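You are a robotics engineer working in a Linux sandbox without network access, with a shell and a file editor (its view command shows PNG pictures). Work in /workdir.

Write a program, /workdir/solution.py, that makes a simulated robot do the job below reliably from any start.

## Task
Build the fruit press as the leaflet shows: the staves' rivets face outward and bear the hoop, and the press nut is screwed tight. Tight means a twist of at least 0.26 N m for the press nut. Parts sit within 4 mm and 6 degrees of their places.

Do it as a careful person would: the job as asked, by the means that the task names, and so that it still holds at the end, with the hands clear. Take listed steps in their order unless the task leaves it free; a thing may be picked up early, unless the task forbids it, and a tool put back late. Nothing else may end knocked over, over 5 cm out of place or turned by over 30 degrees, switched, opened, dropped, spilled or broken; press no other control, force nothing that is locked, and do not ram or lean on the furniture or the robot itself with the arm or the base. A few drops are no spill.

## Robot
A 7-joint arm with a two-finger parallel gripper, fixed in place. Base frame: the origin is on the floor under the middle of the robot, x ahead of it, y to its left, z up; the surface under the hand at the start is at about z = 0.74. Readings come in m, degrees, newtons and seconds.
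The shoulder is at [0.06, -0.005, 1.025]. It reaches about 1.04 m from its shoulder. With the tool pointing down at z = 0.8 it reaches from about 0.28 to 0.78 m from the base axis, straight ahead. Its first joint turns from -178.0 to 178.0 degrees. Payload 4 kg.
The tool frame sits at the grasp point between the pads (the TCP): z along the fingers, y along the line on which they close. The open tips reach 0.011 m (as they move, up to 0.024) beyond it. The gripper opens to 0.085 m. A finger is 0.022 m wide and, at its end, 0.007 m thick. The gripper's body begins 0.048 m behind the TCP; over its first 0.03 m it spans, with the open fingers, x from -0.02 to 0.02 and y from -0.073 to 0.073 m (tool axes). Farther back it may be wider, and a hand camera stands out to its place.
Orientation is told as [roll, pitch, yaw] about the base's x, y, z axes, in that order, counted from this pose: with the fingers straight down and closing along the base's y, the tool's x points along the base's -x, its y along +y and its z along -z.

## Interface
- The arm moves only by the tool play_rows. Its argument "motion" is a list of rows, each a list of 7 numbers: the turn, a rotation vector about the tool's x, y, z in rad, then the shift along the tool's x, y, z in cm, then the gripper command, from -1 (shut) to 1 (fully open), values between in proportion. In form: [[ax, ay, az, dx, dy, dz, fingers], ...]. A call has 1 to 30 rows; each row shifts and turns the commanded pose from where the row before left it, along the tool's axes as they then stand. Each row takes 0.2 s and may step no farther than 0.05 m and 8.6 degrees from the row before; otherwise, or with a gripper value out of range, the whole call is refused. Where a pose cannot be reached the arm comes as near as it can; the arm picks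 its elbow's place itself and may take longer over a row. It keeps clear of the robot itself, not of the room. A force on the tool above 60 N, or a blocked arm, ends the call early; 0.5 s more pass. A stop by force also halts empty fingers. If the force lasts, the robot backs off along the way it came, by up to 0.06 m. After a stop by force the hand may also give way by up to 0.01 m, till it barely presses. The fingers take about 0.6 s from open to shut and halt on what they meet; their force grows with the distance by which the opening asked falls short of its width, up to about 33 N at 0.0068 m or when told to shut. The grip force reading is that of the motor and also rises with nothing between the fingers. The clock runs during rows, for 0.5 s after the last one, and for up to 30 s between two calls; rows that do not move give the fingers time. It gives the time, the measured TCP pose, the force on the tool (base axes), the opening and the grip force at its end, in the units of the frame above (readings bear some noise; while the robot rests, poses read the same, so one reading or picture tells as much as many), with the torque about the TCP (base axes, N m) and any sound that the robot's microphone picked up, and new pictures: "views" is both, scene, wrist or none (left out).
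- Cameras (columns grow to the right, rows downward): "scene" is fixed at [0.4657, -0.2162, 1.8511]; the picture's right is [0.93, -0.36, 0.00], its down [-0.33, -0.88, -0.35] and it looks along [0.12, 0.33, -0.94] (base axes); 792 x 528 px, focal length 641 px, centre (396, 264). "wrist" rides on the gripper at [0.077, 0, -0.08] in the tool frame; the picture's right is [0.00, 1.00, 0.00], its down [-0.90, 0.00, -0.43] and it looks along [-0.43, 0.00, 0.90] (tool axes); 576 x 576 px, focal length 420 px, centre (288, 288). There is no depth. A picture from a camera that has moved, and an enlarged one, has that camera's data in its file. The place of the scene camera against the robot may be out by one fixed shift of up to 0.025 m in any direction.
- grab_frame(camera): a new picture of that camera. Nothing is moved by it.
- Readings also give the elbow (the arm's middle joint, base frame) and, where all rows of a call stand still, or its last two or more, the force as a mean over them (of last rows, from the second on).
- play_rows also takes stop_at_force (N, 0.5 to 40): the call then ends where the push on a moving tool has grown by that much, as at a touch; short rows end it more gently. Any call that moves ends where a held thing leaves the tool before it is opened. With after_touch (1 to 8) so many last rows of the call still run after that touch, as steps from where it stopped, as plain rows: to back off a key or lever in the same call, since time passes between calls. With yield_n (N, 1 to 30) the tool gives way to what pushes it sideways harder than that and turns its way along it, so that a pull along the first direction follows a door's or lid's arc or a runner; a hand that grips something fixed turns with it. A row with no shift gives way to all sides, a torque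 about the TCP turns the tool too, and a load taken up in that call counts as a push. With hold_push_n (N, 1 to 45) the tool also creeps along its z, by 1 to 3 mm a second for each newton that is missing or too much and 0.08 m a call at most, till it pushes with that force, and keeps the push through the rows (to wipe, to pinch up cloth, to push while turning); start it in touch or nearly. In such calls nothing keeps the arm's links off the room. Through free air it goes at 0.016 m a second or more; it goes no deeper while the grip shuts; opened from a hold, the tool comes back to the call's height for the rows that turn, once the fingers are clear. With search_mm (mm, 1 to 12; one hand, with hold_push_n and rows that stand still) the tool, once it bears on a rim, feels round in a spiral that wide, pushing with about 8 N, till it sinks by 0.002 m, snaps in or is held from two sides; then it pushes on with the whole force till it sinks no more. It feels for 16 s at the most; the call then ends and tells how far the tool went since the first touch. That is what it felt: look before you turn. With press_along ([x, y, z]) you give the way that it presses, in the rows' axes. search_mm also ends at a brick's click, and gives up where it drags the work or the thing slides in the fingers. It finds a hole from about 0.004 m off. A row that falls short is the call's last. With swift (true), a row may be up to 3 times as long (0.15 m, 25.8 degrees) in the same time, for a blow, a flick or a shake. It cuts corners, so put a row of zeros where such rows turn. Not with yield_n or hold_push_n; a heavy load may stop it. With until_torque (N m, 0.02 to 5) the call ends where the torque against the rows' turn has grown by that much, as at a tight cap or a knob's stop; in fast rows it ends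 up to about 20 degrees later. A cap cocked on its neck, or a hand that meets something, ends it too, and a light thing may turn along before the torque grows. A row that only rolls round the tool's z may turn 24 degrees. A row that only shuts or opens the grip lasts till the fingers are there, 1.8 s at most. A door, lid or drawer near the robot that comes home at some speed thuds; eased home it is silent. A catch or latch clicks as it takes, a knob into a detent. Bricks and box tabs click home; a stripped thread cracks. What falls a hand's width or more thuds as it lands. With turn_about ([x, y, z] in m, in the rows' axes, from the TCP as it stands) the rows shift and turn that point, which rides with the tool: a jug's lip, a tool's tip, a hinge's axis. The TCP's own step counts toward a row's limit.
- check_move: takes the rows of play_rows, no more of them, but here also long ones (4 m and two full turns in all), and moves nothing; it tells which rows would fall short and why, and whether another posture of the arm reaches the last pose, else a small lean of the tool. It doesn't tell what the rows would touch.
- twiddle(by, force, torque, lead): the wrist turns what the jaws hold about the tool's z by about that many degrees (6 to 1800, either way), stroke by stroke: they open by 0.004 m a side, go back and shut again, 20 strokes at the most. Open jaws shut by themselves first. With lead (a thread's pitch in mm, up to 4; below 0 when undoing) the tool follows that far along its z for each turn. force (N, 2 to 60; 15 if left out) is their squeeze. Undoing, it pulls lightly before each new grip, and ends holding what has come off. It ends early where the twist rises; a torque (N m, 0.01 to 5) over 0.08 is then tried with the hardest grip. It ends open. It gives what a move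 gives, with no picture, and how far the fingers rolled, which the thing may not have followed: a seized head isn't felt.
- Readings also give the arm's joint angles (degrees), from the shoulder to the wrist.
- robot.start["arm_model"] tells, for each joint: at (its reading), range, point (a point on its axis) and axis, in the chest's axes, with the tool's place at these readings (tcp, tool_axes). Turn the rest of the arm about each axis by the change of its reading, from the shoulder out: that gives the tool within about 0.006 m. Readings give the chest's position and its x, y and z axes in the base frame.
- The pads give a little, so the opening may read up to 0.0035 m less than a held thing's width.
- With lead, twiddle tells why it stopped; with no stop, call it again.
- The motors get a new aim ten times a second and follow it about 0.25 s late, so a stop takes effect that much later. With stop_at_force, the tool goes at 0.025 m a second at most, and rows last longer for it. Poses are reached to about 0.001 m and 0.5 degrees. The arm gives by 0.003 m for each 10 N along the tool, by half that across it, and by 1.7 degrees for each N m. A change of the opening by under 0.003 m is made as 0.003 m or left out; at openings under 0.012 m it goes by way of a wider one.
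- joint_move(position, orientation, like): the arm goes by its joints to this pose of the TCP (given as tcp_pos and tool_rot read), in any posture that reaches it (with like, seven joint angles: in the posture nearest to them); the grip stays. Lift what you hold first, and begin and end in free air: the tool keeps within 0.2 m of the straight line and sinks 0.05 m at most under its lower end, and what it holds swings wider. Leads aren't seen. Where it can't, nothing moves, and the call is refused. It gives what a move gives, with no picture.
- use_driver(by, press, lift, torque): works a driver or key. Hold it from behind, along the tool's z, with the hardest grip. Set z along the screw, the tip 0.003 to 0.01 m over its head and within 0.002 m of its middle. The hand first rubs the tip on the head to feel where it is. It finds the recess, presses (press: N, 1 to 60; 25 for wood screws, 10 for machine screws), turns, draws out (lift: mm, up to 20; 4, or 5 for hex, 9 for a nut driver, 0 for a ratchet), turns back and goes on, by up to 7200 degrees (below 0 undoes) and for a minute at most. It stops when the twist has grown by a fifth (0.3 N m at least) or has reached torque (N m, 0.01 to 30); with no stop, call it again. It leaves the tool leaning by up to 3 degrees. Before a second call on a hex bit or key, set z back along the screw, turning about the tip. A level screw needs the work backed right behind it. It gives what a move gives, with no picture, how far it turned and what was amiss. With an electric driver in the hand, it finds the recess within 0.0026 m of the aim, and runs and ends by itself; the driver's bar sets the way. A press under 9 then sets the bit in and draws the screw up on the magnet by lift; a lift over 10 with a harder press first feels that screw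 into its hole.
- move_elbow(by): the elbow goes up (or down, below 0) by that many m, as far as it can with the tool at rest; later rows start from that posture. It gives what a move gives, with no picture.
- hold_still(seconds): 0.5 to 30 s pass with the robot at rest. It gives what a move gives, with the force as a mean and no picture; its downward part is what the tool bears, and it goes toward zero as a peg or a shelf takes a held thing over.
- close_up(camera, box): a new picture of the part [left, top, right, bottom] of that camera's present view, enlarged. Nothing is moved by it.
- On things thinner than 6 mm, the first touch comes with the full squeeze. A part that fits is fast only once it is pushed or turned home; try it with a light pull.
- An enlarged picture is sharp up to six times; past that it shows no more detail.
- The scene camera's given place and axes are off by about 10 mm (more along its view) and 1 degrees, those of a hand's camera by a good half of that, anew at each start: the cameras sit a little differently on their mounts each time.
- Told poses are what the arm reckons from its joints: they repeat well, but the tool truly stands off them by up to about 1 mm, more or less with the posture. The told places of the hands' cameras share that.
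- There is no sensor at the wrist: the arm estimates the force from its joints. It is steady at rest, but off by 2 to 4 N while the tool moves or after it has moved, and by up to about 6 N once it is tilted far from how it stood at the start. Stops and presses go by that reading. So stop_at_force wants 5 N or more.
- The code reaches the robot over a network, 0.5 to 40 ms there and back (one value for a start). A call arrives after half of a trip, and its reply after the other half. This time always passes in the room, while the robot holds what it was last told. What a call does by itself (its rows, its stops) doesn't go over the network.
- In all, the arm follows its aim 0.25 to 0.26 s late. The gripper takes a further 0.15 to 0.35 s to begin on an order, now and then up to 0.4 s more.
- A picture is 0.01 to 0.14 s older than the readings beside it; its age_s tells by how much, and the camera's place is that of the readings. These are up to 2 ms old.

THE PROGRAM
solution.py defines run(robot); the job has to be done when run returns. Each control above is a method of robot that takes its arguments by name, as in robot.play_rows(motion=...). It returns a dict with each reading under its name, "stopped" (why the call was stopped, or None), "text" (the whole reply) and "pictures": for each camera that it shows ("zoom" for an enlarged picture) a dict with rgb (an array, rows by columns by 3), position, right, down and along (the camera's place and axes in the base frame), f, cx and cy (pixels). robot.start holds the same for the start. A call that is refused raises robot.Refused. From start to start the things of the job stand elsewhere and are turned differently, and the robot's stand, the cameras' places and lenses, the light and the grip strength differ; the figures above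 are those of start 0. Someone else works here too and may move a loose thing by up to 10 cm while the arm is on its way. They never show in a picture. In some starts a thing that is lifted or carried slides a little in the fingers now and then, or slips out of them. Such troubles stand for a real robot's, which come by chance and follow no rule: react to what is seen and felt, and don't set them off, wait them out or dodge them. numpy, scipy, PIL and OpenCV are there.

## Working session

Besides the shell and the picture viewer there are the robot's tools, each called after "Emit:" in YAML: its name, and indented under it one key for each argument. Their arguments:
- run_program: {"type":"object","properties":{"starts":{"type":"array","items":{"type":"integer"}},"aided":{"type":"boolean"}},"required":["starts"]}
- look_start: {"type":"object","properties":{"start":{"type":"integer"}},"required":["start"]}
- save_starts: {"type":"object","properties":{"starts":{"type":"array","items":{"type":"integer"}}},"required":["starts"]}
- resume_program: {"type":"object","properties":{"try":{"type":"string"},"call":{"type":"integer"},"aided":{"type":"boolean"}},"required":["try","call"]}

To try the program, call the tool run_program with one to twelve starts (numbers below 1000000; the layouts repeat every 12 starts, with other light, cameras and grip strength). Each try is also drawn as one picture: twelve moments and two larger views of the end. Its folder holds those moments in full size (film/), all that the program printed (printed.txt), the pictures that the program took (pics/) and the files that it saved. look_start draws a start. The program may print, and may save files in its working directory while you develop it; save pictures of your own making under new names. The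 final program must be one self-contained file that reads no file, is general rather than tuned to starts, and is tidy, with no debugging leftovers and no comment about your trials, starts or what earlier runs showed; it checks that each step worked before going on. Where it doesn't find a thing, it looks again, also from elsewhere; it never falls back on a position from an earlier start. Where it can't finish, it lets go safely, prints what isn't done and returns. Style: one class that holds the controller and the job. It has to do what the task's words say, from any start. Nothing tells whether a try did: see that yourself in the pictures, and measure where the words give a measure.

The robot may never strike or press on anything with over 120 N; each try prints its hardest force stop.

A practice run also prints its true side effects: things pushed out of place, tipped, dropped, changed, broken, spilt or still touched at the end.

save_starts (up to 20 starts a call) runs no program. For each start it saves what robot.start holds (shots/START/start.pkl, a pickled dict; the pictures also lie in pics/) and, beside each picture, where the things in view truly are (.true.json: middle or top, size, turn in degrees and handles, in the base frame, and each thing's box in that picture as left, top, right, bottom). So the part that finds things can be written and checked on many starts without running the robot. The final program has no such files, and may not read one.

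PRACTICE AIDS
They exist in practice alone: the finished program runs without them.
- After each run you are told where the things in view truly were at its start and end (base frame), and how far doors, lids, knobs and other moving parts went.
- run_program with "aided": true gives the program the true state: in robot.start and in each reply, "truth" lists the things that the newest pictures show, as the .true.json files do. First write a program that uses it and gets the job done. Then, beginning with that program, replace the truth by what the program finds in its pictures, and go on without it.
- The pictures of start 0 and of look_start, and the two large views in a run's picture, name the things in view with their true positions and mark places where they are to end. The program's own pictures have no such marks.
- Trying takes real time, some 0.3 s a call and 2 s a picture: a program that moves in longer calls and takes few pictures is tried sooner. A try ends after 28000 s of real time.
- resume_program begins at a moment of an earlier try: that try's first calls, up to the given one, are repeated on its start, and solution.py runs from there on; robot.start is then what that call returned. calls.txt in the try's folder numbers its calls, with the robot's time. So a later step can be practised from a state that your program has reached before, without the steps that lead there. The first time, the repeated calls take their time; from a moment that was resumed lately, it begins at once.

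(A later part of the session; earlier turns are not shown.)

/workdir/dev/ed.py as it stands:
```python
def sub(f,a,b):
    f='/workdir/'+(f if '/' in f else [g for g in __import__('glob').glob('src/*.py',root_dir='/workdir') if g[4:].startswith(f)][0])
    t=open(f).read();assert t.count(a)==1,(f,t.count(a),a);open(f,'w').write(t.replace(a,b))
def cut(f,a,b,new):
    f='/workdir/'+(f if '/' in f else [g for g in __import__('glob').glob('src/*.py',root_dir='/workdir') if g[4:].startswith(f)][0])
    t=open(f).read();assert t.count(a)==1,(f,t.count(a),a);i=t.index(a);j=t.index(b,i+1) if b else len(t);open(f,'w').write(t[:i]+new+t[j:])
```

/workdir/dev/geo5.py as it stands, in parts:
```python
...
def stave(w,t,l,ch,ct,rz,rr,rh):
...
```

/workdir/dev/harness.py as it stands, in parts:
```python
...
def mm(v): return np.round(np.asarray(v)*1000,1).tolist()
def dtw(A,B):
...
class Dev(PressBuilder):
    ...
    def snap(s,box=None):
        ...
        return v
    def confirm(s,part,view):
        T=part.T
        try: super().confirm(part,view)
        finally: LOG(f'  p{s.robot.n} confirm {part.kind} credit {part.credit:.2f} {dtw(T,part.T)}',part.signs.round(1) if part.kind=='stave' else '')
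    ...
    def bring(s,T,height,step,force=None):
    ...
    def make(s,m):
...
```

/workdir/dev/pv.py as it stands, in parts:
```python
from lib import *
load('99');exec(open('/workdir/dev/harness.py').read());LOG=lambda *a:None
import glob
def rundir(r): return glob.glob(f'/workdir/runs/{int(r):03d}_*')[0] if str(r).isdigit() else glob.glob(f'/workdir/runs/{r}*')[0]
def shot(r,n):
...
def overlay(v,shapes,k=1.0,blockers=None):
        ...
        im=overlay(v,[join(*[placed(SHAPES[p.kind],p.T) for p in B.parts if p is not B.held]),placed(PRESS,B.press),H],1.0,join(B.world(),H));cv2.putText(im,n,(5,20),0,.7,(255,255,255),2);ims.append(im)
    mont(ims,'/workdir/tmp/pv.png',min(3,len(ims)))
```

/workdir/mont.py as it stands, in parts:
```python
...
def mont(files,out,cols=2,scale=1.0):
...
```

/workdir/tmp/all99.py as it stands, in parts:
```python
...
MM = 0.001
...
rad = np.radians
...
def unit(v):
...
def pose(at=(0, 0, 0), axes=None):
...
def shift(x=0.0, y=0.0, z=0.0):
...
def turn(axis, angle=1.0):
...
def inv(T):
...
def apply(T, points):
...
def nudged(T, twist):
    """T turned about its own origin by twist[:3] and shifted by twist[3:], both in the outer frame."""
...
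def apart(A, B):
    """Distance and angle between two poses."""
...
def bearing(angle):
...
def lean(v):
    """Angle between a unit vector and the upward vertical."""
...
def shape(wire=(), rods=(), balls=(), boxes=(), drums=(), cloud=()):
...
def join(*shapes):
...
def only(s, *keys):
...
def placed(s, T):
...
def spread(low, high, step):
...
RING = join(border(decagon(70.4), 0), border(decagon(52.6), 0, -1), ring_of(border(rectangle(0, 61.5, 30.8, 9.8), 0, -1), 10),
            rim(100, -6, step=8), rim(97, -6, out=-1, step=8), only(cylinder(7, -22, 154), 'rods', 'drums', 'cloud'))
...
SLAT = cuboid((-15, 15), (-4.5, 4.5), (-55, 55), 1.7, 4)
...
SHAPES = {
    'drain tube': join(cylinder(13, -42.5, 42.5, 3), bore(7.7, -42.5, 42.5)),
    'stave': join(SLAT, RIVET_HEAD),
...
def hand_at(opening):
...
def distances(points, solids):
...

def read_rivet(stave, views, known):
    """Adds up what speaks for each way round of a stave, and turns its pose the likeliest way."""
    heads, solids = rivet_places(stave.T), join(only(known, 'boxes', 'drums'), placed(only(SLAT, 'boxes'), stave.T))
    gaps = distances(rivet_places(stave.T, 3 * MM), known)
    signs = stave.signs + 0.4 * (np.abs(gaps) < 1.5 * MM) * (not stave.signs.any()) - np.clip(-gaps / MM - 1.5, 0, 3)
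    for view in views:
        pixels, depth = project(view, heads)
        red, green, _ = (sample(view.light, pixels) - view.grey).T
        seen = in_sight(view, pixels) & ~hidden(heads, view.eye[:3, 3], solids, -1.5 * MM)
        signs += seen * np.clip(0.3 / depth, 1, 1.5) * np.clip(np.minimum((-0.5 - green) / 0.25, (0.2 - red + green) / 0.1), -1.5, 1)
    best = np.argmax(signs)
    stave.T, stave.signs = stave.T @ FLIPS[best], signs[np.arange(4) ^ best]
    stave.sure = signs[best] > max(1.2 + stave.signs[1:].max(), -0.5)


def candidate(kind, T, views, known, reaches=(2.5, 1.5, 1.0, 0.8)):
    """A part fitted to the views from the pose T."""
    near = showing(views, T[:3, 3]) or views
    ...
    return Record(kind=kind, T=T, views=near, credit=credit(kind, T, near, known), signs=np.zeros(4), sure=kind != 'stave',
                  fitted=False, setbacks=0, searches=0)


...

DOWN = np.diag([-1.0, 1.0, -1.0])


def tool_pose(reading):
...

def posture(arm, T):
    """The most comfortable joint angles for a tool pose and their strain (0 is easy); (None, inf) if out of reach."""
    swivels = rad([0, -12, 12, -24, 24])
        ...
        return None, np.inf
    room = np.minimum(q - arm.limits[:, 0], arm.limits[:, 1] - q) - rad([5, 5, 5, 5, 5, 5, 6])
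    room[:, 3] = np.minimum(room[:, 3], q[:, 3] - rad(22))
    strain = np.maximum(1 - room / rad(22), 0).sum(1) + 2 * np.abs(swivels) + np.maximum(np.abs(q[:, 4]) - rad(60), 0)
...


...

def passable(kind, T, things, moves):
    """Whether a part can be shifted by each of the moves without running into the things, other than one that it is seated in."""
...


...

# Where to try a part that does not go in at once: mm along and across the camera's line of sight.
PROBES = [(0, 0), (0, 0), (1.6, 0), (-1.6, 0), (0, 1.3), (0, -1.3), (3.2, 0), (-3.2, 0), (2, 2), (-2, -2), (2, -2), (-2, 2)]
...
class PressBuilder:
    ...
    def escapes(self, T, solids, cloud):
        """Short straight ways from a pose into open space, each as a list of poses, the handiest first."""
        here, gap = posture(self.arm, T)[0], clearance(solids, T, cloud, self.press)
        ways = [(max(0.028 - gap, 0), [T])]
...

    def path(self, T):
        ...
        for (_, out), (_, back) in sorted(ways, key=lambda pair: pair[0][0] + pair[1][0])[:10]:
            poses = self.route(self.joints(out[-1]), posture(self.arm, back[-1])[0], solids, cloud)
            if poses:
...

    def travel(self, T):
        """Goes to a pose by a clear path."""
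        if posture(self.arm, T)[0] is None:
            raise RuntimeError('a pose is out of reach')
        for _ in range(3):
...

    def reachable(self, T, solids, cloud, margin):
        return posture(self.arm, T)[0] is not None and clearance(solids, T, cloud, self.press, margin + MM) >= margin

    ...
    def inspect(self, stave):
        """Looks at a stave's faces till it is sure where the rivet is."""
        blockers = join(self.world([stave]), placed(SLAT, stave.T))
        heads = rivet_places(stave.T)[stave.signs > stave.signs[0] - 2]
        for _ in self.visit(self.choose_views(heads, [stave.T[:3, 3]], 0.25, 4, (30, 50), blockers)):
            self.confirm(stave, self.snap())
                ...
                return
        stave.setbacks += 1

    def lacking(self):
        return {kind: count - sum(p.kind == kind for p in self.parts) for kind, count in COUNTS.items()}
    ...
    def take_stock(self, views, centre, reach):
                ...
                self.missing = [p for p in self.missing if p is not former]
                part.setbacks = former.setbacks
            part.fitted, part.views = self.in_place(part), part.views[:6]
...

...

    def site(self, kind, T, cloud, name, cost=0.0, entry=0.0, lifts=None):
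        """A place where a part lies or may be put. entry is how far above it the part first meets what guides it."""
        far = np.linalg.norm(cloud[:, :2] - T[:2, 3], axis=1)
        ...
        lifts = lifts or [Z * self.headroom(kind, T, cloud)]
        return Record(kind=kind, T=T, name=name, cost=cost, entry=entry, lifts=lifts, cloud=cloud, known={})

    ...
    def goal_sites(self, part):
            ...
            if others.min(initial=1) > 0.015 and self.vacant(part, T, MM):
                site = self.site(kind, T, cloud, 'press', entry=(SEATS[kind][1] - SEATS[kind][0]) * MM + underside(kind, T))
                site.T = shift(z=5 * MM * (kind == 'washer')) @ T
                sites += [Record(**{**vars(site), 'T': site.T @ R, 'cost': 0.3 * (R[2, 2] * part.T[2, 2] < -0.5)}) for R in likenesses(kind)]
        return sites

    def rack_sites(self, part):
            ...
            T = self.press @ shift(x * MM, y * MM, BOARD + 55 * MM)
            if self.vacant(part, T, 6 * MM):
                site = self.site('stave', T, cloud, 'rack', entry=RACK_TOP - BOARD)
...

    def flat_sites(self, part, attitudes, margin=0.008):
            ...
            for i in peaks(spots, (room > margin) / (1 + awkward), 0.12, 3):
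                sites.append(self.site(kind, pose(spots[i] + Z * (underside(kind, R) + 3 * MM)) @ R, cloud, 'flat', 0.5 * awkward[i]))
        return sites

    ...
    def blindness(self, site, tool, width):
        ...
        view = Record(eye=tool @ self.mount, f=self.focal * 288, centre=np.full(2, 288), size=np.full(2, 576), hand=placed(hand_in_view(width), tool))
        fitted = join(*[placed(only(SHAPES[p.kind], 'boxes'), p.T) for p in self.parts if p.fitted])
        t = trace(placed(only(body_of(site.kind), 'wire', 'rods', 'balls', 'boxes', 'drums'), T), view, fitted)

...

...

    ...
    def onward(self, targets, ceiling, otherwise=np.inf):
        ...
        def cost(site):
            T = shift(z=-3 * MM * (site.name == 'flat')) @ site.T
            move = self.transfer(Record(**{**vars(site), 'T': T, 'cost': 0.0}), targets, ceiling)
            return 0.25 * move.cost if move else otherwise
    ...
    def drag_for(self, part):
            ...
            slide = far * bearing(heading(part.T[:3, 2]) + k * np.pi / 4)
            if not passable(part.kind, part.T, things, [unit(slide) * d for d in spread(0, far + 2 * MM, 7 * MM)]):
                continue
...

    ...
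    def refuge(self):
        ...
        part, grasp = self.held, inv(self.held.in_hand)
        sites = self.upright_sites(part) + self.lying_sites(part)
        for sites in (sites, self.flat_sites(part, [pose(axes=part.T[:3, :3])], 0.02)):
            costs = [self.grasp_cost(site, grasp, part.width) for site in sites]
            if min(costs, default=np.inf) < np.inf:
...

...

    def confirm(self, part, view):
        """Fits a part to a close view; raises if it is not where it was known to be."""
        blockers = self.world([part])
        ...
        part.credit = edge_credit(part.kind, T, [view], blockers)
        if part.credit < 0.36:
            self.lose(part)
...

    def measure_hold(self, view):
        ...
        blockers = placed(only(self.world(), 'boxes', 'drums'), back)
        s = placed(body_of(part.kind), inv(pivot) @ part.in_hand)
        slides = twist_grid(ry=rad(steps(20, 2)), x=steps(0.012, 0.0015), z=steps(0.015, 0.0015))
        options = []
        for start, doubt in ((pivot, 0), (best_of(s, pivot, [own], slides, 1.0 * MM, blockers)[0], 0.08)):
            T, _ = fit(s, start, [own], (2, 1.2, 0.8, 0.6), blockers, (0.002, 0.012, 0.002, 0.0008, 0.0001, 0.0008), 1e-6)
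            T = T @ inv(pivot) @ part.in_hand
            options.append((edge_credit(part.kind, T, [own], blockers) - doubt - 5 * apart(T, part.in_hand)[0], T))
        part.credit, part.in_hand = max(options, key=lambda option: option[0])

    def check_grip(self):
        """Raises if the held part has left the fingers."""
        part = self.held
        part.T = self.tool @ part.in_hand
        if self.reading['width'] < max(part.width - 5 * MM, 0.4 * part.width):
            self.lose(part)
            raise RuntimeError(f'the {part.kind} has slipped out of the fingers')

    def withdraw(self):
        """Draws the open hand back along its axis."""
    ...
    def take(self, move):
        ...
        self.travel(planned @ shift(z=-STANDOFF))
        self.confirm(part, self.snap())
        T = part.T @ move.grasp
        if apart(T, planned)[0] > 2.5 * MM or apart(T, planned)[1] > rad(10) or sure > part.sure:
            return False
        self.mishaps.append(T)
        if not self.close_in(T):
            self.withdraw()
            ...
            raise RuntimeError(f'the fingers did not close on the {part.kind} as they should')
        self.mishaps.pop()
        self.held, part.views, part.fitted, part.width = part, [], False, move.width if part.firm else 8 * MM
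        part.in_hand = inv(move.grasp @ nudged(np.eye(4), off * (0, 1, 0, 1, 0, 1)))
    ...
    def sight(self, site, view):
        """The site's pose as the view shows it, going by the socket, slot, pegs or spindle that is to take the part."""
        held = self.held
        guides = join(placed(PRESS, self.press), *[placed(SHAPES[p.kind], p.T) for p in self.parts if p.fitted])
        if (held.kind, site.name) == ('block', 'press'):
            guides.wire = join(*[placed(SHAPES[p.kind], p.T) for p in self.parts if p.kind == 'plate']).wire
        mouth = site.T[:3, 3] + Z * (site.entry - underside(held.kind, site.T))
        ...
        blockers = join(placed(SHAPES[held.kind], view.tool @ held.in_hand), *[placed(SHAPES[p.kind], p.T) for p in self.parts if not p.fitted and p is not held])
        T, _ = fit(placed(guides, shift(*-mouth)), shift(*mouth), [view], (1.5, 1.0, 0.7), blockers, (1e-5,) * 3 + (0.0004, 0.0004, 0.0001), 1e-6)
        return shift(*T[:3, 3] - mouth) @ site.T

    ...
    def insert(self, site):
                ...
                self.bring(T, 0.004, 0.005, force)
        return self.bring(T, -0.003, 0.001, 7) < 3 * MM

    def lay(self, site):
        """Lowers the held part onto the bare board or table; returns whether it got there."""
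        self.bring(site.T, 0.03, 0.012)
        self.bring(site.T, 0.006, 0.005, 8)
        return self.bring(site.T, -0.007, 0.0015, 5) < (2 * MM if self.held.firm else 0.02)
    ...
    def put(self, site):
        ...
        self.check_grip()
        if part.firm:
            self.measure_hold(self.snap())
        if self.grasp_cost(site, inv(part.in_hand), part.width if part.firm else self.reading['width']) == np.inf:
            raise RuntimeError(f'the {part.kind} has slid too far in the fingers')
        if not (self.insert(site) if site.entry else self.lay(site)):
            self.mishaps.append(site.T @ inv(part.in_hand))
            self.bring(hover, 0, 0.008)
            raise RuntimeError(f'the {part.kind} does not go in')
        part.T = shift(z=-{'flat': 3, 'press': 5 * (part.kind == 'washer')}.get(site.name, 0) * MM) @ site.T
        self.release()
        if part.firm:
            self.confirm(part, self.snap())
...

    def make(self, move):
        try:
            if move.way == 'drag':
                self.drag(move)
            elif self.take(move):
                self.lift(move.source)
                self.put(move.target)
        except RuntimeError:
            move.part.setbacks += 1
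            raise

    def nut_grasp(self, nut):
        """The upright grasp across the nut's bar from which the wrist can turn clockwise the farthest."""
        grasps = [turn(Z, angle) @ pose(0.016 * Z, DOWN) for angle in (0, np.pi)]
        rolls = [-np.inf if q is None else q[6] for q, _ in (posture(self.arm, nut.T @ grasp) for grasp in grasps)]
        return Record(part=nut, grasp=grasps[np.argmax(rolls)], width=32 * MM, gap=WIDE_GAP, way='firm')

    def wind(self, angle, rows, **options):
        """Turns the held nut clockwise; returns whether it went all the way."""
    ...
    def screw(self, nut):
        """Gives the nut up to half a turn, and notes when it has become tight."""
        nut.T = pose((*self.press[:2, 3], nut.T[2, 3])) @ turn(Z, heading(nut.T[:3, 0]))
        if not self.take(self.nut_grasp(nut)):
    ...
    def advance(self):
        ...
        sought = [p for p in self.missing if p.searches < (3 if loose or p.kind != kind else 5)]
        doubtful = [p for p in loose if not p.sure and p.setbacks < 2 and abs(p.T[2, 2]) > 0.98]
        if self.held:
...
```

```bash
cd /workdir/dev; cat > h1.py <<'E'
# in-hand fits against truth
from pv import *
import re
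NM={'stave':'press stave','block':'pressing block','hoop':'press hoop','plate':'pressing plate','washer':'brass washer'}
def err(kind,T,truth):
    ts=[t for t in truth if t['name']==NM.get(kind,kind)]
    if not ts: return None
    best=[]
    for F in (FLIPS[:2] if kind=='stave' else FLIPS[:1]):
        c=apply(T@F,(0,.003,0)) if kind=='stave' else T[:3,3]
        t=min(ts,key=lambda t:np.linalg.norm(c-t['centre']));tl=np.degrees(lean(T[:3,2]))
        best.append((np.linalg.norm(c-t['centre'])*1000,min(abs(tl-t['tilt']),abs(180-tl-t['tilt']))))
    return min(best)
if __name__=='__main__':
  for r in sys.argv[1:]:
    out=[];t0=time.time()
    for l in open(rundir(r)+'/log.txt'):
        m=re.match(r'\s+p(\d+) hold',l)
        if not m: continue
        v,B=shot(r,m[1]);T0=B.held.in_hand;PressBuilder.measure_hold(B,v);e=err(B.held.kind,v.tool@B.held.in_hand,B.truth)
        if e is None or e[0]>60: continue
        out.append((B.held.credit,*e))
        if e[0]>3 or e[1]>2.5 or B.held.credit<.55: print(r,m[1],B.held.kind,f'c{B.held.credit:.2f} err {e[0]:.1f} {e[1]:.1f}',dtw(T0,B.held.in_hand),flush=True)
    print(r,len(out),np.median(out,0).round(2),np.percentile(out,90,0).round(2),f'{time.time()-t0:.0f}s')
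E
export OMP_NUM_THREADS=1 OPENBLAS_NUM_THREADS=1; (python3 h1.py 021_start3 > ../tmp/o1 &  python3 h1.py 021_start2 021_start7 021_start10 > ../tmp/o2; wait); cat ../tmp/o1 ../tmp/o2
```

```text
021_start3 149 stave c0.41 err 0.6 0.8 [-0.0, 0.0, 0.0] [-0.1, 0.0, -0.2]
021_start3 153 stave c0.00 err 0.1 0.3 [0.0, 0.0, 0.0] [0.0, 0.0, 0.0]
021_start3 159 stave c0.41 err 20.2 2.2 [-0.0, 2.1, 0.0] [13.3, 0.0, 14.7]
021_start3 220 stave c0.48 err 0.4 0.8 [-0.0, 0.0, 0.0] [-0.1, 0.0, -0.2]
021_start3 224 stave c0.47 err 1.0 0.5 [-0.0, 0.2, 0.0] [0.3, 0.1, -0.2]
021_start3 230 stave c0.00 err 1.4 0.8 [0.0, 0.0, 0.0] [0.0, 0.0, 0.0]
021_start3 236 stave c0.50 err 1.3 0.5 [-0.1, 0.3, 0.0] [0.4, 0.1, -0.1]
021_start3 242 stave c0.00 err 1.4 0.5 [0.0, 0.0, 0.0] [0.0, 0.0, 0.0]
021_start3 248 stave c0.00 err 2.8 0.5 [0.0, 0.0, 0.0] [0.0, 0.0, 0.0]
021_start3 347 stave c0.00 err 1.3 0.4 [0.0, 0.0, 0.0] [0.0, 0.0, 0.0]
021_start3 456 stave c0.63 err 3.0 0.5 [-0.0, -0.0, 0.0] [0.4, 0.0, 0.1]
021_start3 527 stave c0.70 err 3.0 0.5 [-0.0, 0.1, -0.0] [0.1, -0.0, -0.0]
021_start3 639 stave c0.54 err 1.1 0.2 [0.0, 0.0, 0.0] [0.7, -0.1, 0.3]
021_start3 762 stave c0.70 err 2.9 3.3 [-0.1, 11.6, 0.1] [-1.6, 0.1, 2.7]
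021_start3 766 stave c0.82 err 2.0 3.0 [-0.1, 0.0, 0.0] [0.2, 0.1, -0.7]
021_start3 787 stave c0.71 err 3.4 1.7 [0.1, 9.8, -0.1] [-0.7, -0.1, 3.2]
021_start3 812 stave c0.58 err 2.1 2.7 [-0.0, 12.1, 0.0] [-2.3, 0.1, 3.9]
021_start3 816 stave c0.57 err 1.3 7.7 [-0.0, 3.9, 0.0] [-1.7, 0.1, -0.9]
021_start3 887 stave c0.71 err 3.0 2.9 [0.1, 11.8, -0.0] [-1.6, -0.1, 2.3]
021_start3 891 stave c0.80 err 2.7 3.6 [-0.0, -1.2, 0.0] [-0.7, 0.0, 1.7]
021_start3 912 stave c0.68 err 1.1 4.6 [-0.1, 13.6, 0.0] [-3.3, 0.1, 3.1]
021_start3 916 stave c0.79 err 2.1 5.1 [-0.0, 0.1, 0.0] [0.2, 0.1, -0.5]
021_start3 937 stave c0.61 err 1.6 4.5 [-0.0, 13.7, 0.0] [-3.1, 0.0, 4.9]
021_start3 962 stave c0.71 err 3.1 2.6 [0.0, 11.7, 0.0] [-1.4, -0.0, 2.5]
021_start3 987 stave c0.65 err 1.7 4.8 [-0.1, 13.7, 0.1] [-3.2, 0.2, 5.0]
021_start3 1012 stave c0.71 err 2.6 2.6 [-0.0, 11.6, 0.0] [-1.6, -0.0, 2.4]
021_start3 1016 stave c0.82 err 1.8 3.1 [-0.0, 0.0, 0.0] [0.3, 0.0, -0.7]
021_start3 1546 stave c0.74 err 3.2 0.4 [-0.0, 0.5, -0.0] [0.4, 0.0, 1.0]
021_start3 1550 stave c0.76 err 3.1 0.3 [-0.0, 0.2, -0.0] [-0.3, 0.0, 0.4]
021_start2 143 stave c0.54 err 12.5 14.2 [0.0, 0.7, 0.0] [0.3, -0.0, 0.5]
021_start2 147 stave c0.60 err 14.1 12.6 [-0.0, -1.1, -0.0] [-0.9, 0.0, -1.0]
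021_start2 186 stave c0.70 err 5.5 0.2 [-0.0, -0.2, -0.0] [-3.2, 0.1, 4.8]
021_start2 190 stave c0.78 err 5.2 0.5 [0.0, -0.2, 0.1] [-0.1, -0.1, -0.1]
021_start2 306 stave c0.49 err 0.9 0.2 [0.0, -0.0, -0.0] [-0.2, -0.0, 0.1]
021_start2 948 block c0.54 err 2.2 4.4 [0.0, -0.4, -0.0] [0.6, -0.0, 0.5]
021_start2 952 block c0.64 err 2.5 4.4 [0.0, -0.5, -0.0] [-0.2, -0.0, 0.3]
021_start2 958 block c0.65 err 1.8 5.4 [0.0, 0.3, -0.0] [-0.0, 0.0, 0.5]
021_start2 964 block c0.61 err 1.2 5.6 [-0.0, 0.1, -0.0] [0.1, 0.0, 0.8]
021_start2 970 block c0.64 err 1.5 4.2 [0.0, 0.5, -0.0] [0.0, -0.0, 0.2]
021_start2 976 block c0.65 err 1.3 3.4 [0.0, 0.5, -0.0] [0.9, -0.0, 0.2]
021_start2 982 block c0.65 err 0.8 3.1 [0.0, 0.4, -0.0] [0.3, -0.0, -0.4]
021_start2 988 block c0.66 err 1.0 3.4 [0.0, 0.3, -0.0] [0.1, -0.0, -0.1]
021_start2 1027 thrust disc c0.65 err 3.1 1.9 [-0.0, -2.2, -0.0] [-1.0, -0.0, 6.7]
021_start2 70 [0.76 0.92 0.39] [0.83 2.1  3.48] 11s
021_start7 550 stave c0.44 err 14.5 12.3 [-0.0, -19.9, 0.0] [-5.2, 0.0, 1.9]
021_start7 553 stave c0.50 err 15.1 12.9 [-0.0, 0.0, 0.0] [0.1, -0.0, -0.1]
021_start7 619 stave c0.50 err 1.2 0.7 [0.0, -0.0, -0.0] [0.3, 0.0, 0.0]
021_start7 49 [0.79 0.95 0.3 ] [0.85 1.36 0.86] 7s
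021_start10 33 [0.79 0.79 0.27] [0.84 1.11 0.52] 4sTraceback (most recent call last):
  File "/workdir/dev/h1.py", line 20, in <module>
    v,B=shot(r,m[1]);T0=B.held.in_hand;PressBuilder.measure_hold(B,v);e=err(B.held.kind,v.tool@B.held.in_hand,B.truth)
        ~~~~^^^^^^^^
  File "/workdir/dev/pv.py", line 6, in shot
    v,d,truth=pickle.load(open(f'{rundir(r)}/ck/p{n}.pkl','rb'));B=restore(d);B.truth=truth;return undumpview(v),B
                          ~~~~^^^^^^^^^^^^^^^^^^^^^^^^^^^^^^^^^
FileNotFoundError: [Errno 2] No such file or directory: '/workdir/runs/021_start3/ck/p1826.pkl'
```

```bash
cd /workdir/dev; cat > h2.py <<'E'
# confirm fits against truth (state before the fit comes from the picture's dump; old views are not kept)
from h1 import *
for r in sys.argv[1:]:
    out=[];L=open(rundir(r)+'/log.txt').read().split('\n')
    for i,l in enumerate(L):
        m=re.match(r'\s+p(\d+) confirm (.*) credit (\S+) (\[.*?\]) (\[.*?\])',l)
        if not m: continue
        v,B=shot(r,m[1]);tip=apply(v.tool,(0,0,.08))
        p=min([p for p in B.parts if p.kind==m[2]],key=lambda p:np.linalg.norm(apply(p.T,SHAPES[p.kind].cloud)-tip,axis=1).min())
        T=nudged(p.T,np.r_[rad(eval(m[4])),np.array(eval(m[5]))*MM]);e=err(p.kind,T,B.truth);c=float(m[3])
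        after=L[i+1].startswith(('CHECK','TROUBLE'))
        if e is None: continue
        out.append((c,*e))
        if e[0]>3 or e[1]>2.5 or c<.62: print(r,m[1],p.kind,'after' if after else 'before',f'c{c:.2f} err {e[0]:.1f} {e[1]:.1f}',np.round(mm(apply(inv(B.press),T[:3,3]))).astype(int),flush=True)
    print(r,len(out),np.median(out,0).round(2),np.percentile(out,90,0).round(2))
E
export OMP_NUM_THREADS=1 OPENBLAS_NUM_THREADS=1; python3 h2.py 021_start3 021_start2 021_start7 021_start10
```

```text
021_start3 108 stave before c0.53 err 0.9 0.3 [-133  188  -14]
021_start3 208 stave after c0.59 err 0.7 0.1 [ 0 62 34]
021_start3 271 stave after c0.46 err 2.9 2.9 [-385    4   -3]
021_start3 274 stave before c0.39 err 2.1 2.9 [-384    4   -3]
021_start3 357 stave after c0.53 err 0.4 0.2 [  0 -62  33]
021_start3 392 stave before c0.59 err 1.2 0.0 [-385   95   -3]
021_start3 415 stave after c0.54 err 0.6 0.2 [ 36 -50  33]
021_start3 443 stave before c0.61 err 0.7 0.0 [-385   95   -3]
021_start3 466 stave after c0.59 err 0.7 0.1 [ 58 -19  33]
021_start3 495 stave before c0.61 err 1.3 0.0 [-385   95   -3]
021_start3 537 stave after c0.54 err 0.5 0.1 [-36 -50  33]
021_start3 586 stave before c0.61 err 0.9 0.0 [-384   96   -3]
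021_start3 676 stave before c0.61 err 0.8 0.0 [-385   96   -3]
021_start3 703 stave after c0.61 err 0.3 0.0 [-329    5   -3]
021_start3 706 stave before c0.61 err 0.3 0.0 [-329    5   -3]
021_start3 729 stave after c0.58 err 0.3 0.0 [-58 -19  33]
021_start3 749 stave after c0.54 err 1.3 0.7 [-241  -80  -49]
021_start3 752 stave before c0.46 err 0.6 0.8 [-242  -80  -49]
021_start3 774 stave after c0.48 err 0.7 0.7 [-240  -81  -49]
021_start3 777 stave before c0.47 err 0.5 0.7 [-240  -80  -49]
021_start3 799 stave after c0.48 err 0.8 0.8 [-241  -80  -49]
021_start3 802 stave before c0.47 err 0.8 0.8 [-241  -80  -49]
021_start3 824 stave after c0.49 err 0.8 0.7 [-241  -80  -49]
021_start3 827 stave before c0.48 err 0.4 0.7 [-242  -80  -49]
021_start3 849 stave after c0.47 err 0.8 0.7 [-241  -80  -49]
021_start3 852 stave before c0.47 err 0.4 0.7 [-242  -80  -49]
021_start3 874 stave after c0.45 err 0.9 0.7 [-240  -80  -49]
021_start3 877 stave before c0.48 err 0.9 0.7 [-240  -80  -49]
021_start3 899 stave after c0.48 err 0.7 0.7 [-240  -80  -49]
021_start3 902 stave before c0.48 err 0.9 0.7 [-240  -80  -49]
021_start3 924 stave after c0.47 err 0.8 0.7 [-240  -80  -49]
021_start3 927 stave before c0.48 err 1.0 0.7 [-240  -80  -49]
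021_start3 949 stave after c0.46 err 0.5 0.7 [-241  -81  -49]
021_start3 952 stave before c0.47 err 0.8 0.7 [-242  -81  -49]
021_start3 974 stave after c0.47 err 0.5 0.7 [-241  -79  -49]
021_start3 977 stave before c0.49 err 0.5 0.7 [-241  -79  -49]
021_start3 999 stave after c0.47 err 0.4 0.7 [-240  -80  -49]
021_start3 1002 stave before c0.47 err 0.5 0.7 [-240  -80  -49]
021_start3 1024 stave after c0.46 err 0.4 0.7 [-240  -80  -49]
021_start3 1027 stave before c0.48 err 0.5 0.7 [-240  -80  -49]
021_start3 1055 stave before c0.59 err 0.9 0.1 [-330    5   -3]
021_start3 1078 stave after c0.60 err 1.1 0.1 [-36  50  33]
021_start3 1081 stave before c0.59 err 1.1 0.1 [-36  50  33]
021_start3 1103 stave after c0.60 err 0.5 0.0 [-329    5   -3]
021_start3 1361 stave after c0.52 err 2.1 2.8 [-273    5   -3]
021_start3 1364 stave before c0.46 err 2.1 2.6 [-273    6   -3]
021_start3 1516 stave after c0.21 err 5.8 7.0 [-273    5   -3]
021_start3 1614 stave before c0.59 err 0.8 0.1 [-273    5   -3]
021_start3 1637 stave after c0.59 err 1.1 0.0 [-36  50  33]Traceback (most recent call last):
  File "/workdir/dev/h2.py", line 8, in <module>
    v,B=shot(r,m[1]);tip=apply(v.tool,(0,0,.08))
        ~~~~^^^^^^^^
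  File "/workdir/dev/pv.py", line 6, in shot
    v,d,truth=pickle.load(open(f'{rundir(r)}/ck/p{n}.pkl','rb'));B=restore(d);B.truth=truth;return undumpview(v),B
                          ~~~~^^^^^^^^^^^^^^^^^^^^^^^^^^^^^^^^^
FileNotFoundError: [Errno 2] No such file or directory: '/workdir/runs/021_start3/ck/p1834.pkl'
```

```bash
cd /workdir/dev; python3 - <<'E'
from pv import *
for r,n in (('021_start2',134),('021_start7',541)):
    v,B=shot(r,n);tip=apply(v.tool,(0,0,.08))
    p=min([p for p in B.parts if p.kind=='stave'],key=lambda p:np.linalg.norm(apply(p.T,SHAPES[p.kind].cloud)-tip,axis=1).min())
    L=inv(B.press)@p.T;pts=apply(L,SLAT.cloud);print('min r',np.hypot(*pts[:,:2].T).min()*1000)
    W=join(*B.things_near(p))
    print([round(1000*gap_between('stave',shift(z=z)@p.T,W),1) for z in np.arange(0,.16,.01)],way_out('stave',p.T,B.things_near(p)))
E
```

```text
min r 93.69169889004502
[np.float64(-0.1), np.float64(2.5), np.float64(-0.3), np.float64(-0.9), np.float64(-0.9), np.float64(-0.5), np.float64(7.9), np.float64(17.9), np.float64(27.0), np.float64(26.3), np.float64(22.8), np.float64(22.4), np.float64(23.2), np.float64(25.9), np.float64(27.3), np.float64(28.3)] [0.    0.    0.012]
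min r 95.62055604460994
[np.float64(-0.1), np.float64(6.0), np.float64(1.6), np.float64(-1.0), np.float64(-1.0), np.float64(-1.0), np.float64(8.2), np.float64(18.2), np.float64(28.2), np.float64(31.6), np.float64(31.6), np.float64(31.6), np.float64(31.6), np.float64(31.6), np.float64(31.6), np.float64(32.0)] [0.    0.    0.012]
```

```bash
cd /workdir; rm -rf tmp/src_bak2; cp -r src tmp/src_bak2; cd dev; python3 - <<'E'
from ed import *
cut('45','def passable(','# Where to try','''def passable(kind, T, things, moves, room):
    """Whether a part can be shifted by each of the moves and gain this room from the things, other than one that it is seated in."""
    for s in things:
        gap = gap_between(kind, T, s)
        if gap > -5 * MM and any(gap_between(kind, shift(*move) @ T, s) < min(gap - 1.2 * MM + 0.15 * move[2], room) for move in moves):
            return False
    return True


def way_out(kind, T, things):
    """The shift after which a part can rise straight up from among the things; None if it is pinned."""
    slants = [bearing(a * np.pi / 4) * np.sin(b) + Z * np.cos(b) for b in rad([30, 60, 82]) for a in range(8)]
    for room, first in itertools.product((3 * MM, 0.5 * MM), [0.012 * Z] + [way * far for far in (0.025, 0.05) for way in slants]):
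        if passable(kind, T, things, [first * share for share in (0.2, 0.4, 0.7, 1)] + [first + z * Z for z in np.arange(0.008, 0.07, 0.008)], room):
            return first
    return None


''')
sub('55',"for d in spread(0, far + 2 * MM, 7 * MM)]):","for d in spread(0, far + 2 * MM, 7 * MM)], 0):")
sub('55',"""        fitted = join(*[placed(only(SHAPES[p.kind], 'boxes'), p.T) for p in self.parts if p.fitted])
""","""        fitted = join(placed(only(RING, 'drums'), self.press), *[placed(only(SHAPES[p.kind], 'boxes'), p.T) for p in self.parts if p.fitted])
""")
cut('36','def read_rivet','def candidate','''def read_rivet(stave, views, known):
    """Adds up what the views show for and against each way round of a stave, and turns its pose the likeliest way."""
    heads, slat = rivet_places(stave.T), placed(only(SLAT, 'boxes'), stave.T)
    solids, signs = join(only(known, 'boxes', 'drums'), slat), stave.signs.copy()
    for view in views:
        eye, (pixels, depth) = view.eye[:3, 3], project(view, heads)
        red, green, _ = (sample(view.light, pixels) - view.grey).T
        seen = in_sight(view, pixels) & ~hidden(heads, eye, solids, -1.5 * MM)
        on_wood = hidden(heads + 0.03 * unit(heads - eye), eye, slat, 1.5 * MM)
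        signs += seen * np.clip(0.3 / depth, 1, 1.5) * np.clip(np.minimum((-0.5 - green) / 0.25, (0.2 - red + green) / 0.1), -1.5, on_wood)
    gaps = distances(rivet_places(stave.T, 3 * MM), known)
    best = np.argmax(signs + 0.4 * (np.abs(gaps) < 1.5 * MM) - np.clip(-gaps / MM - 1.5, 0, 1.2) + [0.1, 0, 0, 0])
    stave.T, stave.signs = stave.T @ FLIPS[best], np.clip(signs[np.arange(4) ^ best], -5, 5)
    stave.sure = signs[best] > max(2.5 + stave.signs[1:].max(), -0.5)


''')
sub('36',"fitted=False, setbacks=0, searches=0)","fitted=False, inspected=False, moves=0, setbacks=0, searches=0)")
sub('50',"""        blockers = join(self.world([stave]), placed(SLAT, stave.T))
        heads = rivet_places(stave.T)[stave.signs > stave.signs[0] - 2]
""","""        stave.inspected, blockers = True, join(self.world([stave]), placed(SLAT, stave.T))
        heads = rivet_places(stave.T)[stave.signs > stave.signs[0] - 3]
""")
sub('50',"""                return
        stave.setbacks += 1
""","""                return
""")
sub('50',"part.setbacks = former.setbacks","part.moves, part.setbacks = former.moves, former.setbacks")
sub('70',"not p.sure and p.setbacks < 2 and abs","not p.sure and not p.inspected and abs")
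sub('40','''def posture(arm, T):
    """The most comfortable joint angles for a tool pose and their strain (0 is easy); (None, inf) if out of reach."""''','''def posture(arm, T, spare=rad(5)):
    """The most comfortable joint angles for a tool pose and their strain (0 is easy); (None, inf) if a joint has too little to spare."""''')
sub('40',"- rad([5, 5, 5, 5, 5, 5, 6])\n    room[:, 3] = np.minimum(room[:, 3], q[:, 3] - rad(22))","- spare\n    room[:, 3] = np.minimum(room[:, 3], q[:, 3] - rad(17) - spare)")
sub('50',"here, gap = posture(self.arm, T)[0],","here, gap = posture(self.arm, T, LEAST_SPARE)[0],")
sub('50',"posture(self.arm, back[-1])[0], solids","posture(self.arm, back[-1], LEAST_SPARE)[0], solids")
sub('50',"        if posture(self.arm, T)[0] is None:\n            raise","        if posture(self.arm, T, LEAST_SPARE)[0] is None:\n            raise")
sub('50',"        return posture(self.arm, T)[0] is not None and clearance(solids, T, cloud, self.press, margin + MM) >= margin","        return posture(self.arm, T, LEAST_SPARE)[0] is not None and clearance(solids, T, cloud, self.press, margin + MM) >= margin")
sub('40',"DOWN = np.diag([-1.0, 1.0, -1.0])\n","DOWN = np.diag([-1.0, 1.0, -1.0])\nLEAST_SPARE = rad(1.5)\n")
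# sites
sub('55','''    def site(self, kind, T, cloud, name, cost=0.0, entry=0.0, lifts=None):
        """A place where a part lies or may be put. entry is how far above it the part first meets what guides it."""''','''    def site(self, kind, T, cloud, name, cost=0.0, entry=0.0, drop=0.0, lifts=None):
        """A place where a part lies or may be put.

        entry is how far above T the part first meets what guides it, and drop how far below T it comes to rest."""''')
sub('55',"entry=entry, lifts=lifts, cloud","entry=entry, drop=drop, lifts=lifts, cloud")
sub('55',"""                site = self.site(kind, T, cloud, 'press', entry=(SEATS[kind][1] - SEATS[kind][0]) * MM + underside(kind, T))
                site.T = shift(z=5 * MM * (kind == 'washer')) @ T
""","""                drop, entry = 5 * MM * (kind == 'washer'), (SEATS[kind][1] - SEATS[kind][0]) * MM + underside(kind, T)
                site = self.site(kind, shift(z=drop) @ T, cloud, 'press', entry=entry - drop, drop=drop)
""")
sub('55',"            if self.vacant(part, T, 6 * MM):","            if self.vacant(part, T, 6 * MM) and (part is self.held or part.T[2, 2] < 0.9 or apart(part.T, T)[0] > 0.015):")
sub('55',"cloud, 'flat', 0.5 * awkward[i]))","cloud, 'flat', 0.5 * awkward[i], drop=3 * MM))")
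sub('55',"""            T = shift(z=-3 * MM * (site.name == 'flat')) @ site.T
            move = self.transfer(Record(**{**vars(site), 'T': T, 'cost': 0.0}), targets, ceiling)""","""            move = self.transfer(Record(**{**vars(site), 'T': shift(z=-site.drop) @ site.T, 'cost': 0.0}), targets, ceiling)""")
# acting
sub('60','''    def confirm(self, part, view):
        """Fits a part to a close view; raises if it is not where it was known to be."""''','''    def confirm(self, part, view, least_credit=0.36):
        """Fits a part to a close view; raises if it is not where it was known to be."""''')
sub('60',"if part.credit < 0.36:","if part.credit < least_credit:")
cut('60',"        s = placed(body_of(part.kind), inv(pivot)","    def check_grip",'''        s = placed(body_of(part.kind), inv(pivot) @ part.in_hand)

        def settled(start):
            T, _ = fit(s, start, [own], (2, 1.2, 0.8, 0.6), blockers, (0.002, 0.012, 0.002, 0.0008, 0.0001, 0.0008), 1e-6)
            T = T @ inv(pivot) @ part.in_hand
            return edge_credit(part.kind, T, [own], blockers), T

        slides, best = twist_grid(ry=rad(steps(14, 2)), x=steps(0.015, 0.0015), z=steps(0.015, 0.0015)), settled(pivot)
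        needed = max(best[0] + 0.06, 0.5)
        for start in [pivot @ turn(Y, angle) for angle in rad([0, -30, 30]) if needed < 0.88]:
            scores = rate(s, start, [own], slides, 1.0 * MM, blockers)
            for i in peaks(slides * (0, 0.05, 0, 1, 0, 1), scores, 4 * MM, 4):
                credit_there, T = settled(nudged(start, slides[i]))
                worth = credit_there - 3 * apart(T, part.in_hand)[0]
                needed, best = (worth, (credit_there, T)) if worth > needed else (needed, best)
        part.credit, part.in_hand = best

''')
sub('60',"""        T, _ = fit(placed(guides, shift(*-mouth)), shift(*mouth), [view], (1.5, 1.0, 0.7), blockers, (1e-5,) * 3 + (0.0004, 0.0004, 0.0001), 1e-6)
        return shift(*T[:3, 3] - mouth) @ site.T""","""        give = (1e-5, 1e-5, 0.01 if on_pegs else 1e-5, 0.0004, 0.0004, 0.0001)
        return fit(placed(guides, shift(*-mouth)), shift(*mouth), [view], (1.5, 1.0, 0.7), blockers, give, 1e-6)[0] @ shift(*-mouth) @ site.T""")
sub('60',"""        held = self.held
""","""        held, on_pegs = self.held, (self.held.kind, site.name) == ('block', 'press')
""")
sub('60',"""        if (held.kind, site.name) == ('block', 'press'):
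            guides.wire = join(*[placed(SHAPES[p.kind], p.T) for p in self.parts if p.kind == 'plate']).wire""","""        if on_pegs:
            guides.wire = join(*[placed(SHAPES[p.kind], p.T) for p in self.parts if p.fitted and p.kind in ('plate', 'block')]).wire""")
sub('60',"        return self.bring(T, -0.003, 0.001, 7) < 3 * MM","        return -5.5 * MM < self.bring(T, -0.007 - site.drop, 0.001, 7) + site.drop < 3.5 * MM + site.drop")
sub('60',"        self.bring(site.T, 0.03, 0.012)\n","        self.bring(site.T, 0.03, 0.012, None if self.held.firm else 8)\n")
cut('60',"        if part.firm:\n            self.measure_hold","        if not (self.insert",'''        if part.firm:
            self.measure_hold(self.snap())
            part.firm = part.credit > 0.4
        hand = join(hand_at(self.reading['width']), hand_at(self.reading['width'] + 2 * NARROW_GAP))
        way_down = [shift(z=z) @ site.T @ inv(part.in_hand) for z in spread(0, site.lifts[-1][2], 0.01)]
        if (site.entry and not part.firm) or not all(self.reachable(T, hand, site.cloud, 0) for T in way_down):
            raise RuntimeError(f'the {part.kind} has slid too far in the fingers')
''')
sub('60',"shift(z=-{'flat': 3, 'press': 5 * (part.kind == 'washer')}.get(site.name, 0) * MM) @ site.T","shift(z=-site.drop) @ site.T")
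sub('60',"            self.confirm(part, self.snap())\n            part.fitted","            self.confirm(part, self.snap(), 0.36 if site.name == 'press' else 0.56)\n            part.fitted")
cut('60',"    def make(self, move):","    def nut_grasp",'''    def make(self, move):
        """Carries out a move; a grasp that leads to trouble, or round in circles, is noted to be shunned."""
        part = move.part
        tool, part.moves, part.inspected = part.T @ move.grasp, part.moves + 1, False
        self.mishaps.append(tool)
        try:
            if move.way == 'drag':
                self.drag(move)
            elif self.take(move):
                self.lift(move.source)
                self.put(move.target)
        except RuntimeError:
            part.setbacks += 1
            raise
        if part.moves < 6:
            self.mishaps.pop()

''')
sub('60',"        self.mishaps.append(T)\n        if not self.close_in","        if not self.close_in")
sub('60',"        self.mishaps.pop()\n        self.held, part.views","        self.held, part.views")
sub('60',"        nut.T = pose((*self.press[:2, 3], nut.T[2, 3]))","        nut.T = pose((*self.press[:2, 3], max(nut.T[2, 3], self.press[2, 3] + TIGHT_NUT)))")
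sub('60',"        self.release()\n        nut.fitted = self.in_place(nut)","        self.release()\n        nut.fitted = True")
sub('55',"        sites = self.upright_sites(part) + self.lying_sites(part)\n","        sites = self.upright_sites(part) + self.lying_sites(part) if part.firm else []\n")
sub('55',"self.grasp_cost(site, grasp, part.width) for","self.grasp_cost(site, grasp, self.reading['width']) for")
sub('dev/harness.py',"def confirm(s,part,view):","def confirm(s,part,view,*a):")
sub('dev/harness.py',"super().confirm(part,view)","super().confirm(part,view,*a)")
sub('dev/h1.py',"        if not m: continue\n","        if not m or not os.path.exists(f'{rundir(r)}/ck/p{m[1]}.pkl'): continue\n")
sub('dev/h2.py',"        if not m: continue\n","        if not m or not os.path.exists(f'{rundir(r)}/ck/p{m[1]}.pkl'): continue\n")
E
export OMP_NUM_THREADS=1 OPENBLAS_NUM_THREADS=1; (python3 h1.py 021_start3 > ../tmp/o1 &  python3 h1.py 021_start2 021_start7 021_start10 > ../tmp/o2; wait); cat ../tmp/o1 ../tmp/o2
```

```text
021_start3 149 stave c0.41 err 0.6 0.8 [-0.0, 0.0, 0.0] [-0.1, 0.0, -0.2]
021_start3 153 stave c0.00 err 0.1 0.3 [0.0, 0.0, 0.0] [0.0, 0.0, 0.0]
021_start3 159 stave c0.59 err 16.5 0.5 [-0.1, 0.3, 0.0] [12.3, 0.1, 10.4]
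021_start3 220 stave c0.48 err 0.4 0.8 [-0.0, 0.0, 0.0] [-0.1, 0.0, -0.2]
021_start3 224 stave c0.47 err 1.0 0.5 [-0.0, 0.2, 0.0] [0.3, 0.1, -0.2]
021_start3 230 stave c0.00 err 1.4 0.8 [0.0, 0.0, 0.0] [0.0, 0.0, 0.0]
021_start3 236 stave c0.50 err 1.3 0.5 [-0.1, 0.3, 0.0] [0.4, 0.1, -0.1]
021_start3 242 stave c0.00 err 1.4 0.5 [0.0, 0.0, 0.0] [0.0, 0.0, 0.0]
021_start3 248 stave c0.00 err 2.8 0.5 [0.0, 0.0, 0.0] [0.0, 0.0, 0.0]
021_start3 347 stave c0.00 err 1.3 0.4 [0.0, 0.0, 0.0] [0.0, 0.0, 0.0]
021_start3 456 stave c0.63 err 3.0 0.5 [-0.0, -0.0, 0.0] [0.4, 0.0, 0.1]
021_start3 527 stave c0.70 err 3.0 0.5 [-0.0, 0.1, -0.0] [0.1, -0.0, -0.0]
021_start3 639 stave c0.55 err 1.1 0.2 [0.0, 0.0, 0.0] [0.7, -0.1, 0.3]
021_start3 766 stave c0.82 err 2.0 3.0 [-0.1, 0.0, 0.0] [0.2, 0.1, -0.7]
021_start3 812 stave c0.70 err 1.1 9.0 [-0.1, 18.4, 0.1] [-0.4, 0.2, 0.5]
021_start3 891 stave c0.81 err 2.7 3.6 [-0.0, -1.2, 0.0] [-0.7, 0.0, 1.7]
021_start3 912 stave c0.82 err 1.1 2.6 [-0.1, 6.4, 0.0] [1.1, 0.1, 1.1]
021_start3 916 stave c0.80 err 2.1 5.1 [-0.0, 0.1, 0.0] [0.2, 0.1, -0.5]
021_start3 1016 stave c0.83 err 1.8 3.1 [-0.0, 0.0, 0.0] [0.3, 0.0, -0.7]
021_start3 1546 stave c0.75 err 3.2 0.4 [-0.0, 0.5, -0.0] [0.4, 0.0, 1.0]
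021_start3 1550 stave c0.77 err 3.1 0.3 [-0.0, 0.2, -0.0] [-0.3, 0.0, 0.4]
021_start3 140 [0.79 1.06 0.41] [0.83 2.32 1.55] 46s
021_start2 143 stave c0.54 err 12.5 14.2 [0.0, 0.7, 0.0] [0.3, -0.0, 0.5]
021_start2 147 stave c0.60 err 14.1 12.6 [-0.0, -1.1, -0.0] [-0.9, 0.0, -1.0]
021_start2 186 stave c0.81 err 5.5 0.2 [-0.0, -0.2, -0.0] [-3.2, 0.1, 4.8]
021_start2 190 stave c0.78 err 5.2 0.5 [0.0, -0.2, 0.1] [-0.1, -0.1, -0.1]
021_start2 306 stave c0.50 err 0.9 0.2 [0.0, -0.0, -0.0] [-0.2, -0.0, 0.1]
021_start2 970 block c0.77 err 0.4 2.6 [0.0, 7.4, -0.0] [1.3, -0.1, 0.2]
021_start2 1027 thrust disc c0.77 err 3.1 1.9 [-0.0, -2.2, -0.0] [-1.0, -0.0, 6.7]
021_start2 70 [0.78 0.85 0.36] [0.83 2.07 0.85] 24s
021_start7 550 stave c0.54 err 8.9 4.3 [-0.0, -28.0, 0.0] [0.7, 0.0, 0.8]
021_start7 553 stave c0.60 err 9.7 8.8 [0.0, -4.1, -0.0] [4.5, 0.0, -3.6]
021_start7 619 stave c0.61 err 2.2 15.4 [0.0, 16.1, -0.0] [1.9, -0.0, 0.8]
021_start7 49 [0.8  0.95 0.3 ] [0.85 1.38 0.91] 15s
021_start10 33 [0.8  0.79 0.27] [0.85 1.11 0.52] 9s
```

```bash
cd /workdir/dev; cat > pv3.py <<'E'
from pv import *
ims=[]
for a in sys.argv[1:]:
  r,ns=a.split(':')
  for n in ns.split(','):
    v,B=shot(r,n);H0=placed(SHAPES[B.held.kind],v.tool@B.held.in_hand);PressBuilder.measure_hold(B,v)
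    H=placed(SHAPES[B.held.kind],v.tool@B.held.in_hand)
    im=overlay(v,[H0,shape(),H],1.6,B.world())[-700:,230:690].copy();cv2.putText(im,f'{n} {B.held.credit:.2f}',(5,20),0,.7,(255,255,255),2);ims.append(im)
mont(ims,'/workdir/tmp/pv.png',min(4,len(ims)),1)
E
python3 pv3.py 021_start2:143,186,306 021_start7:550,619 021_start3:639,812,1546
```

```text
(no output)
```

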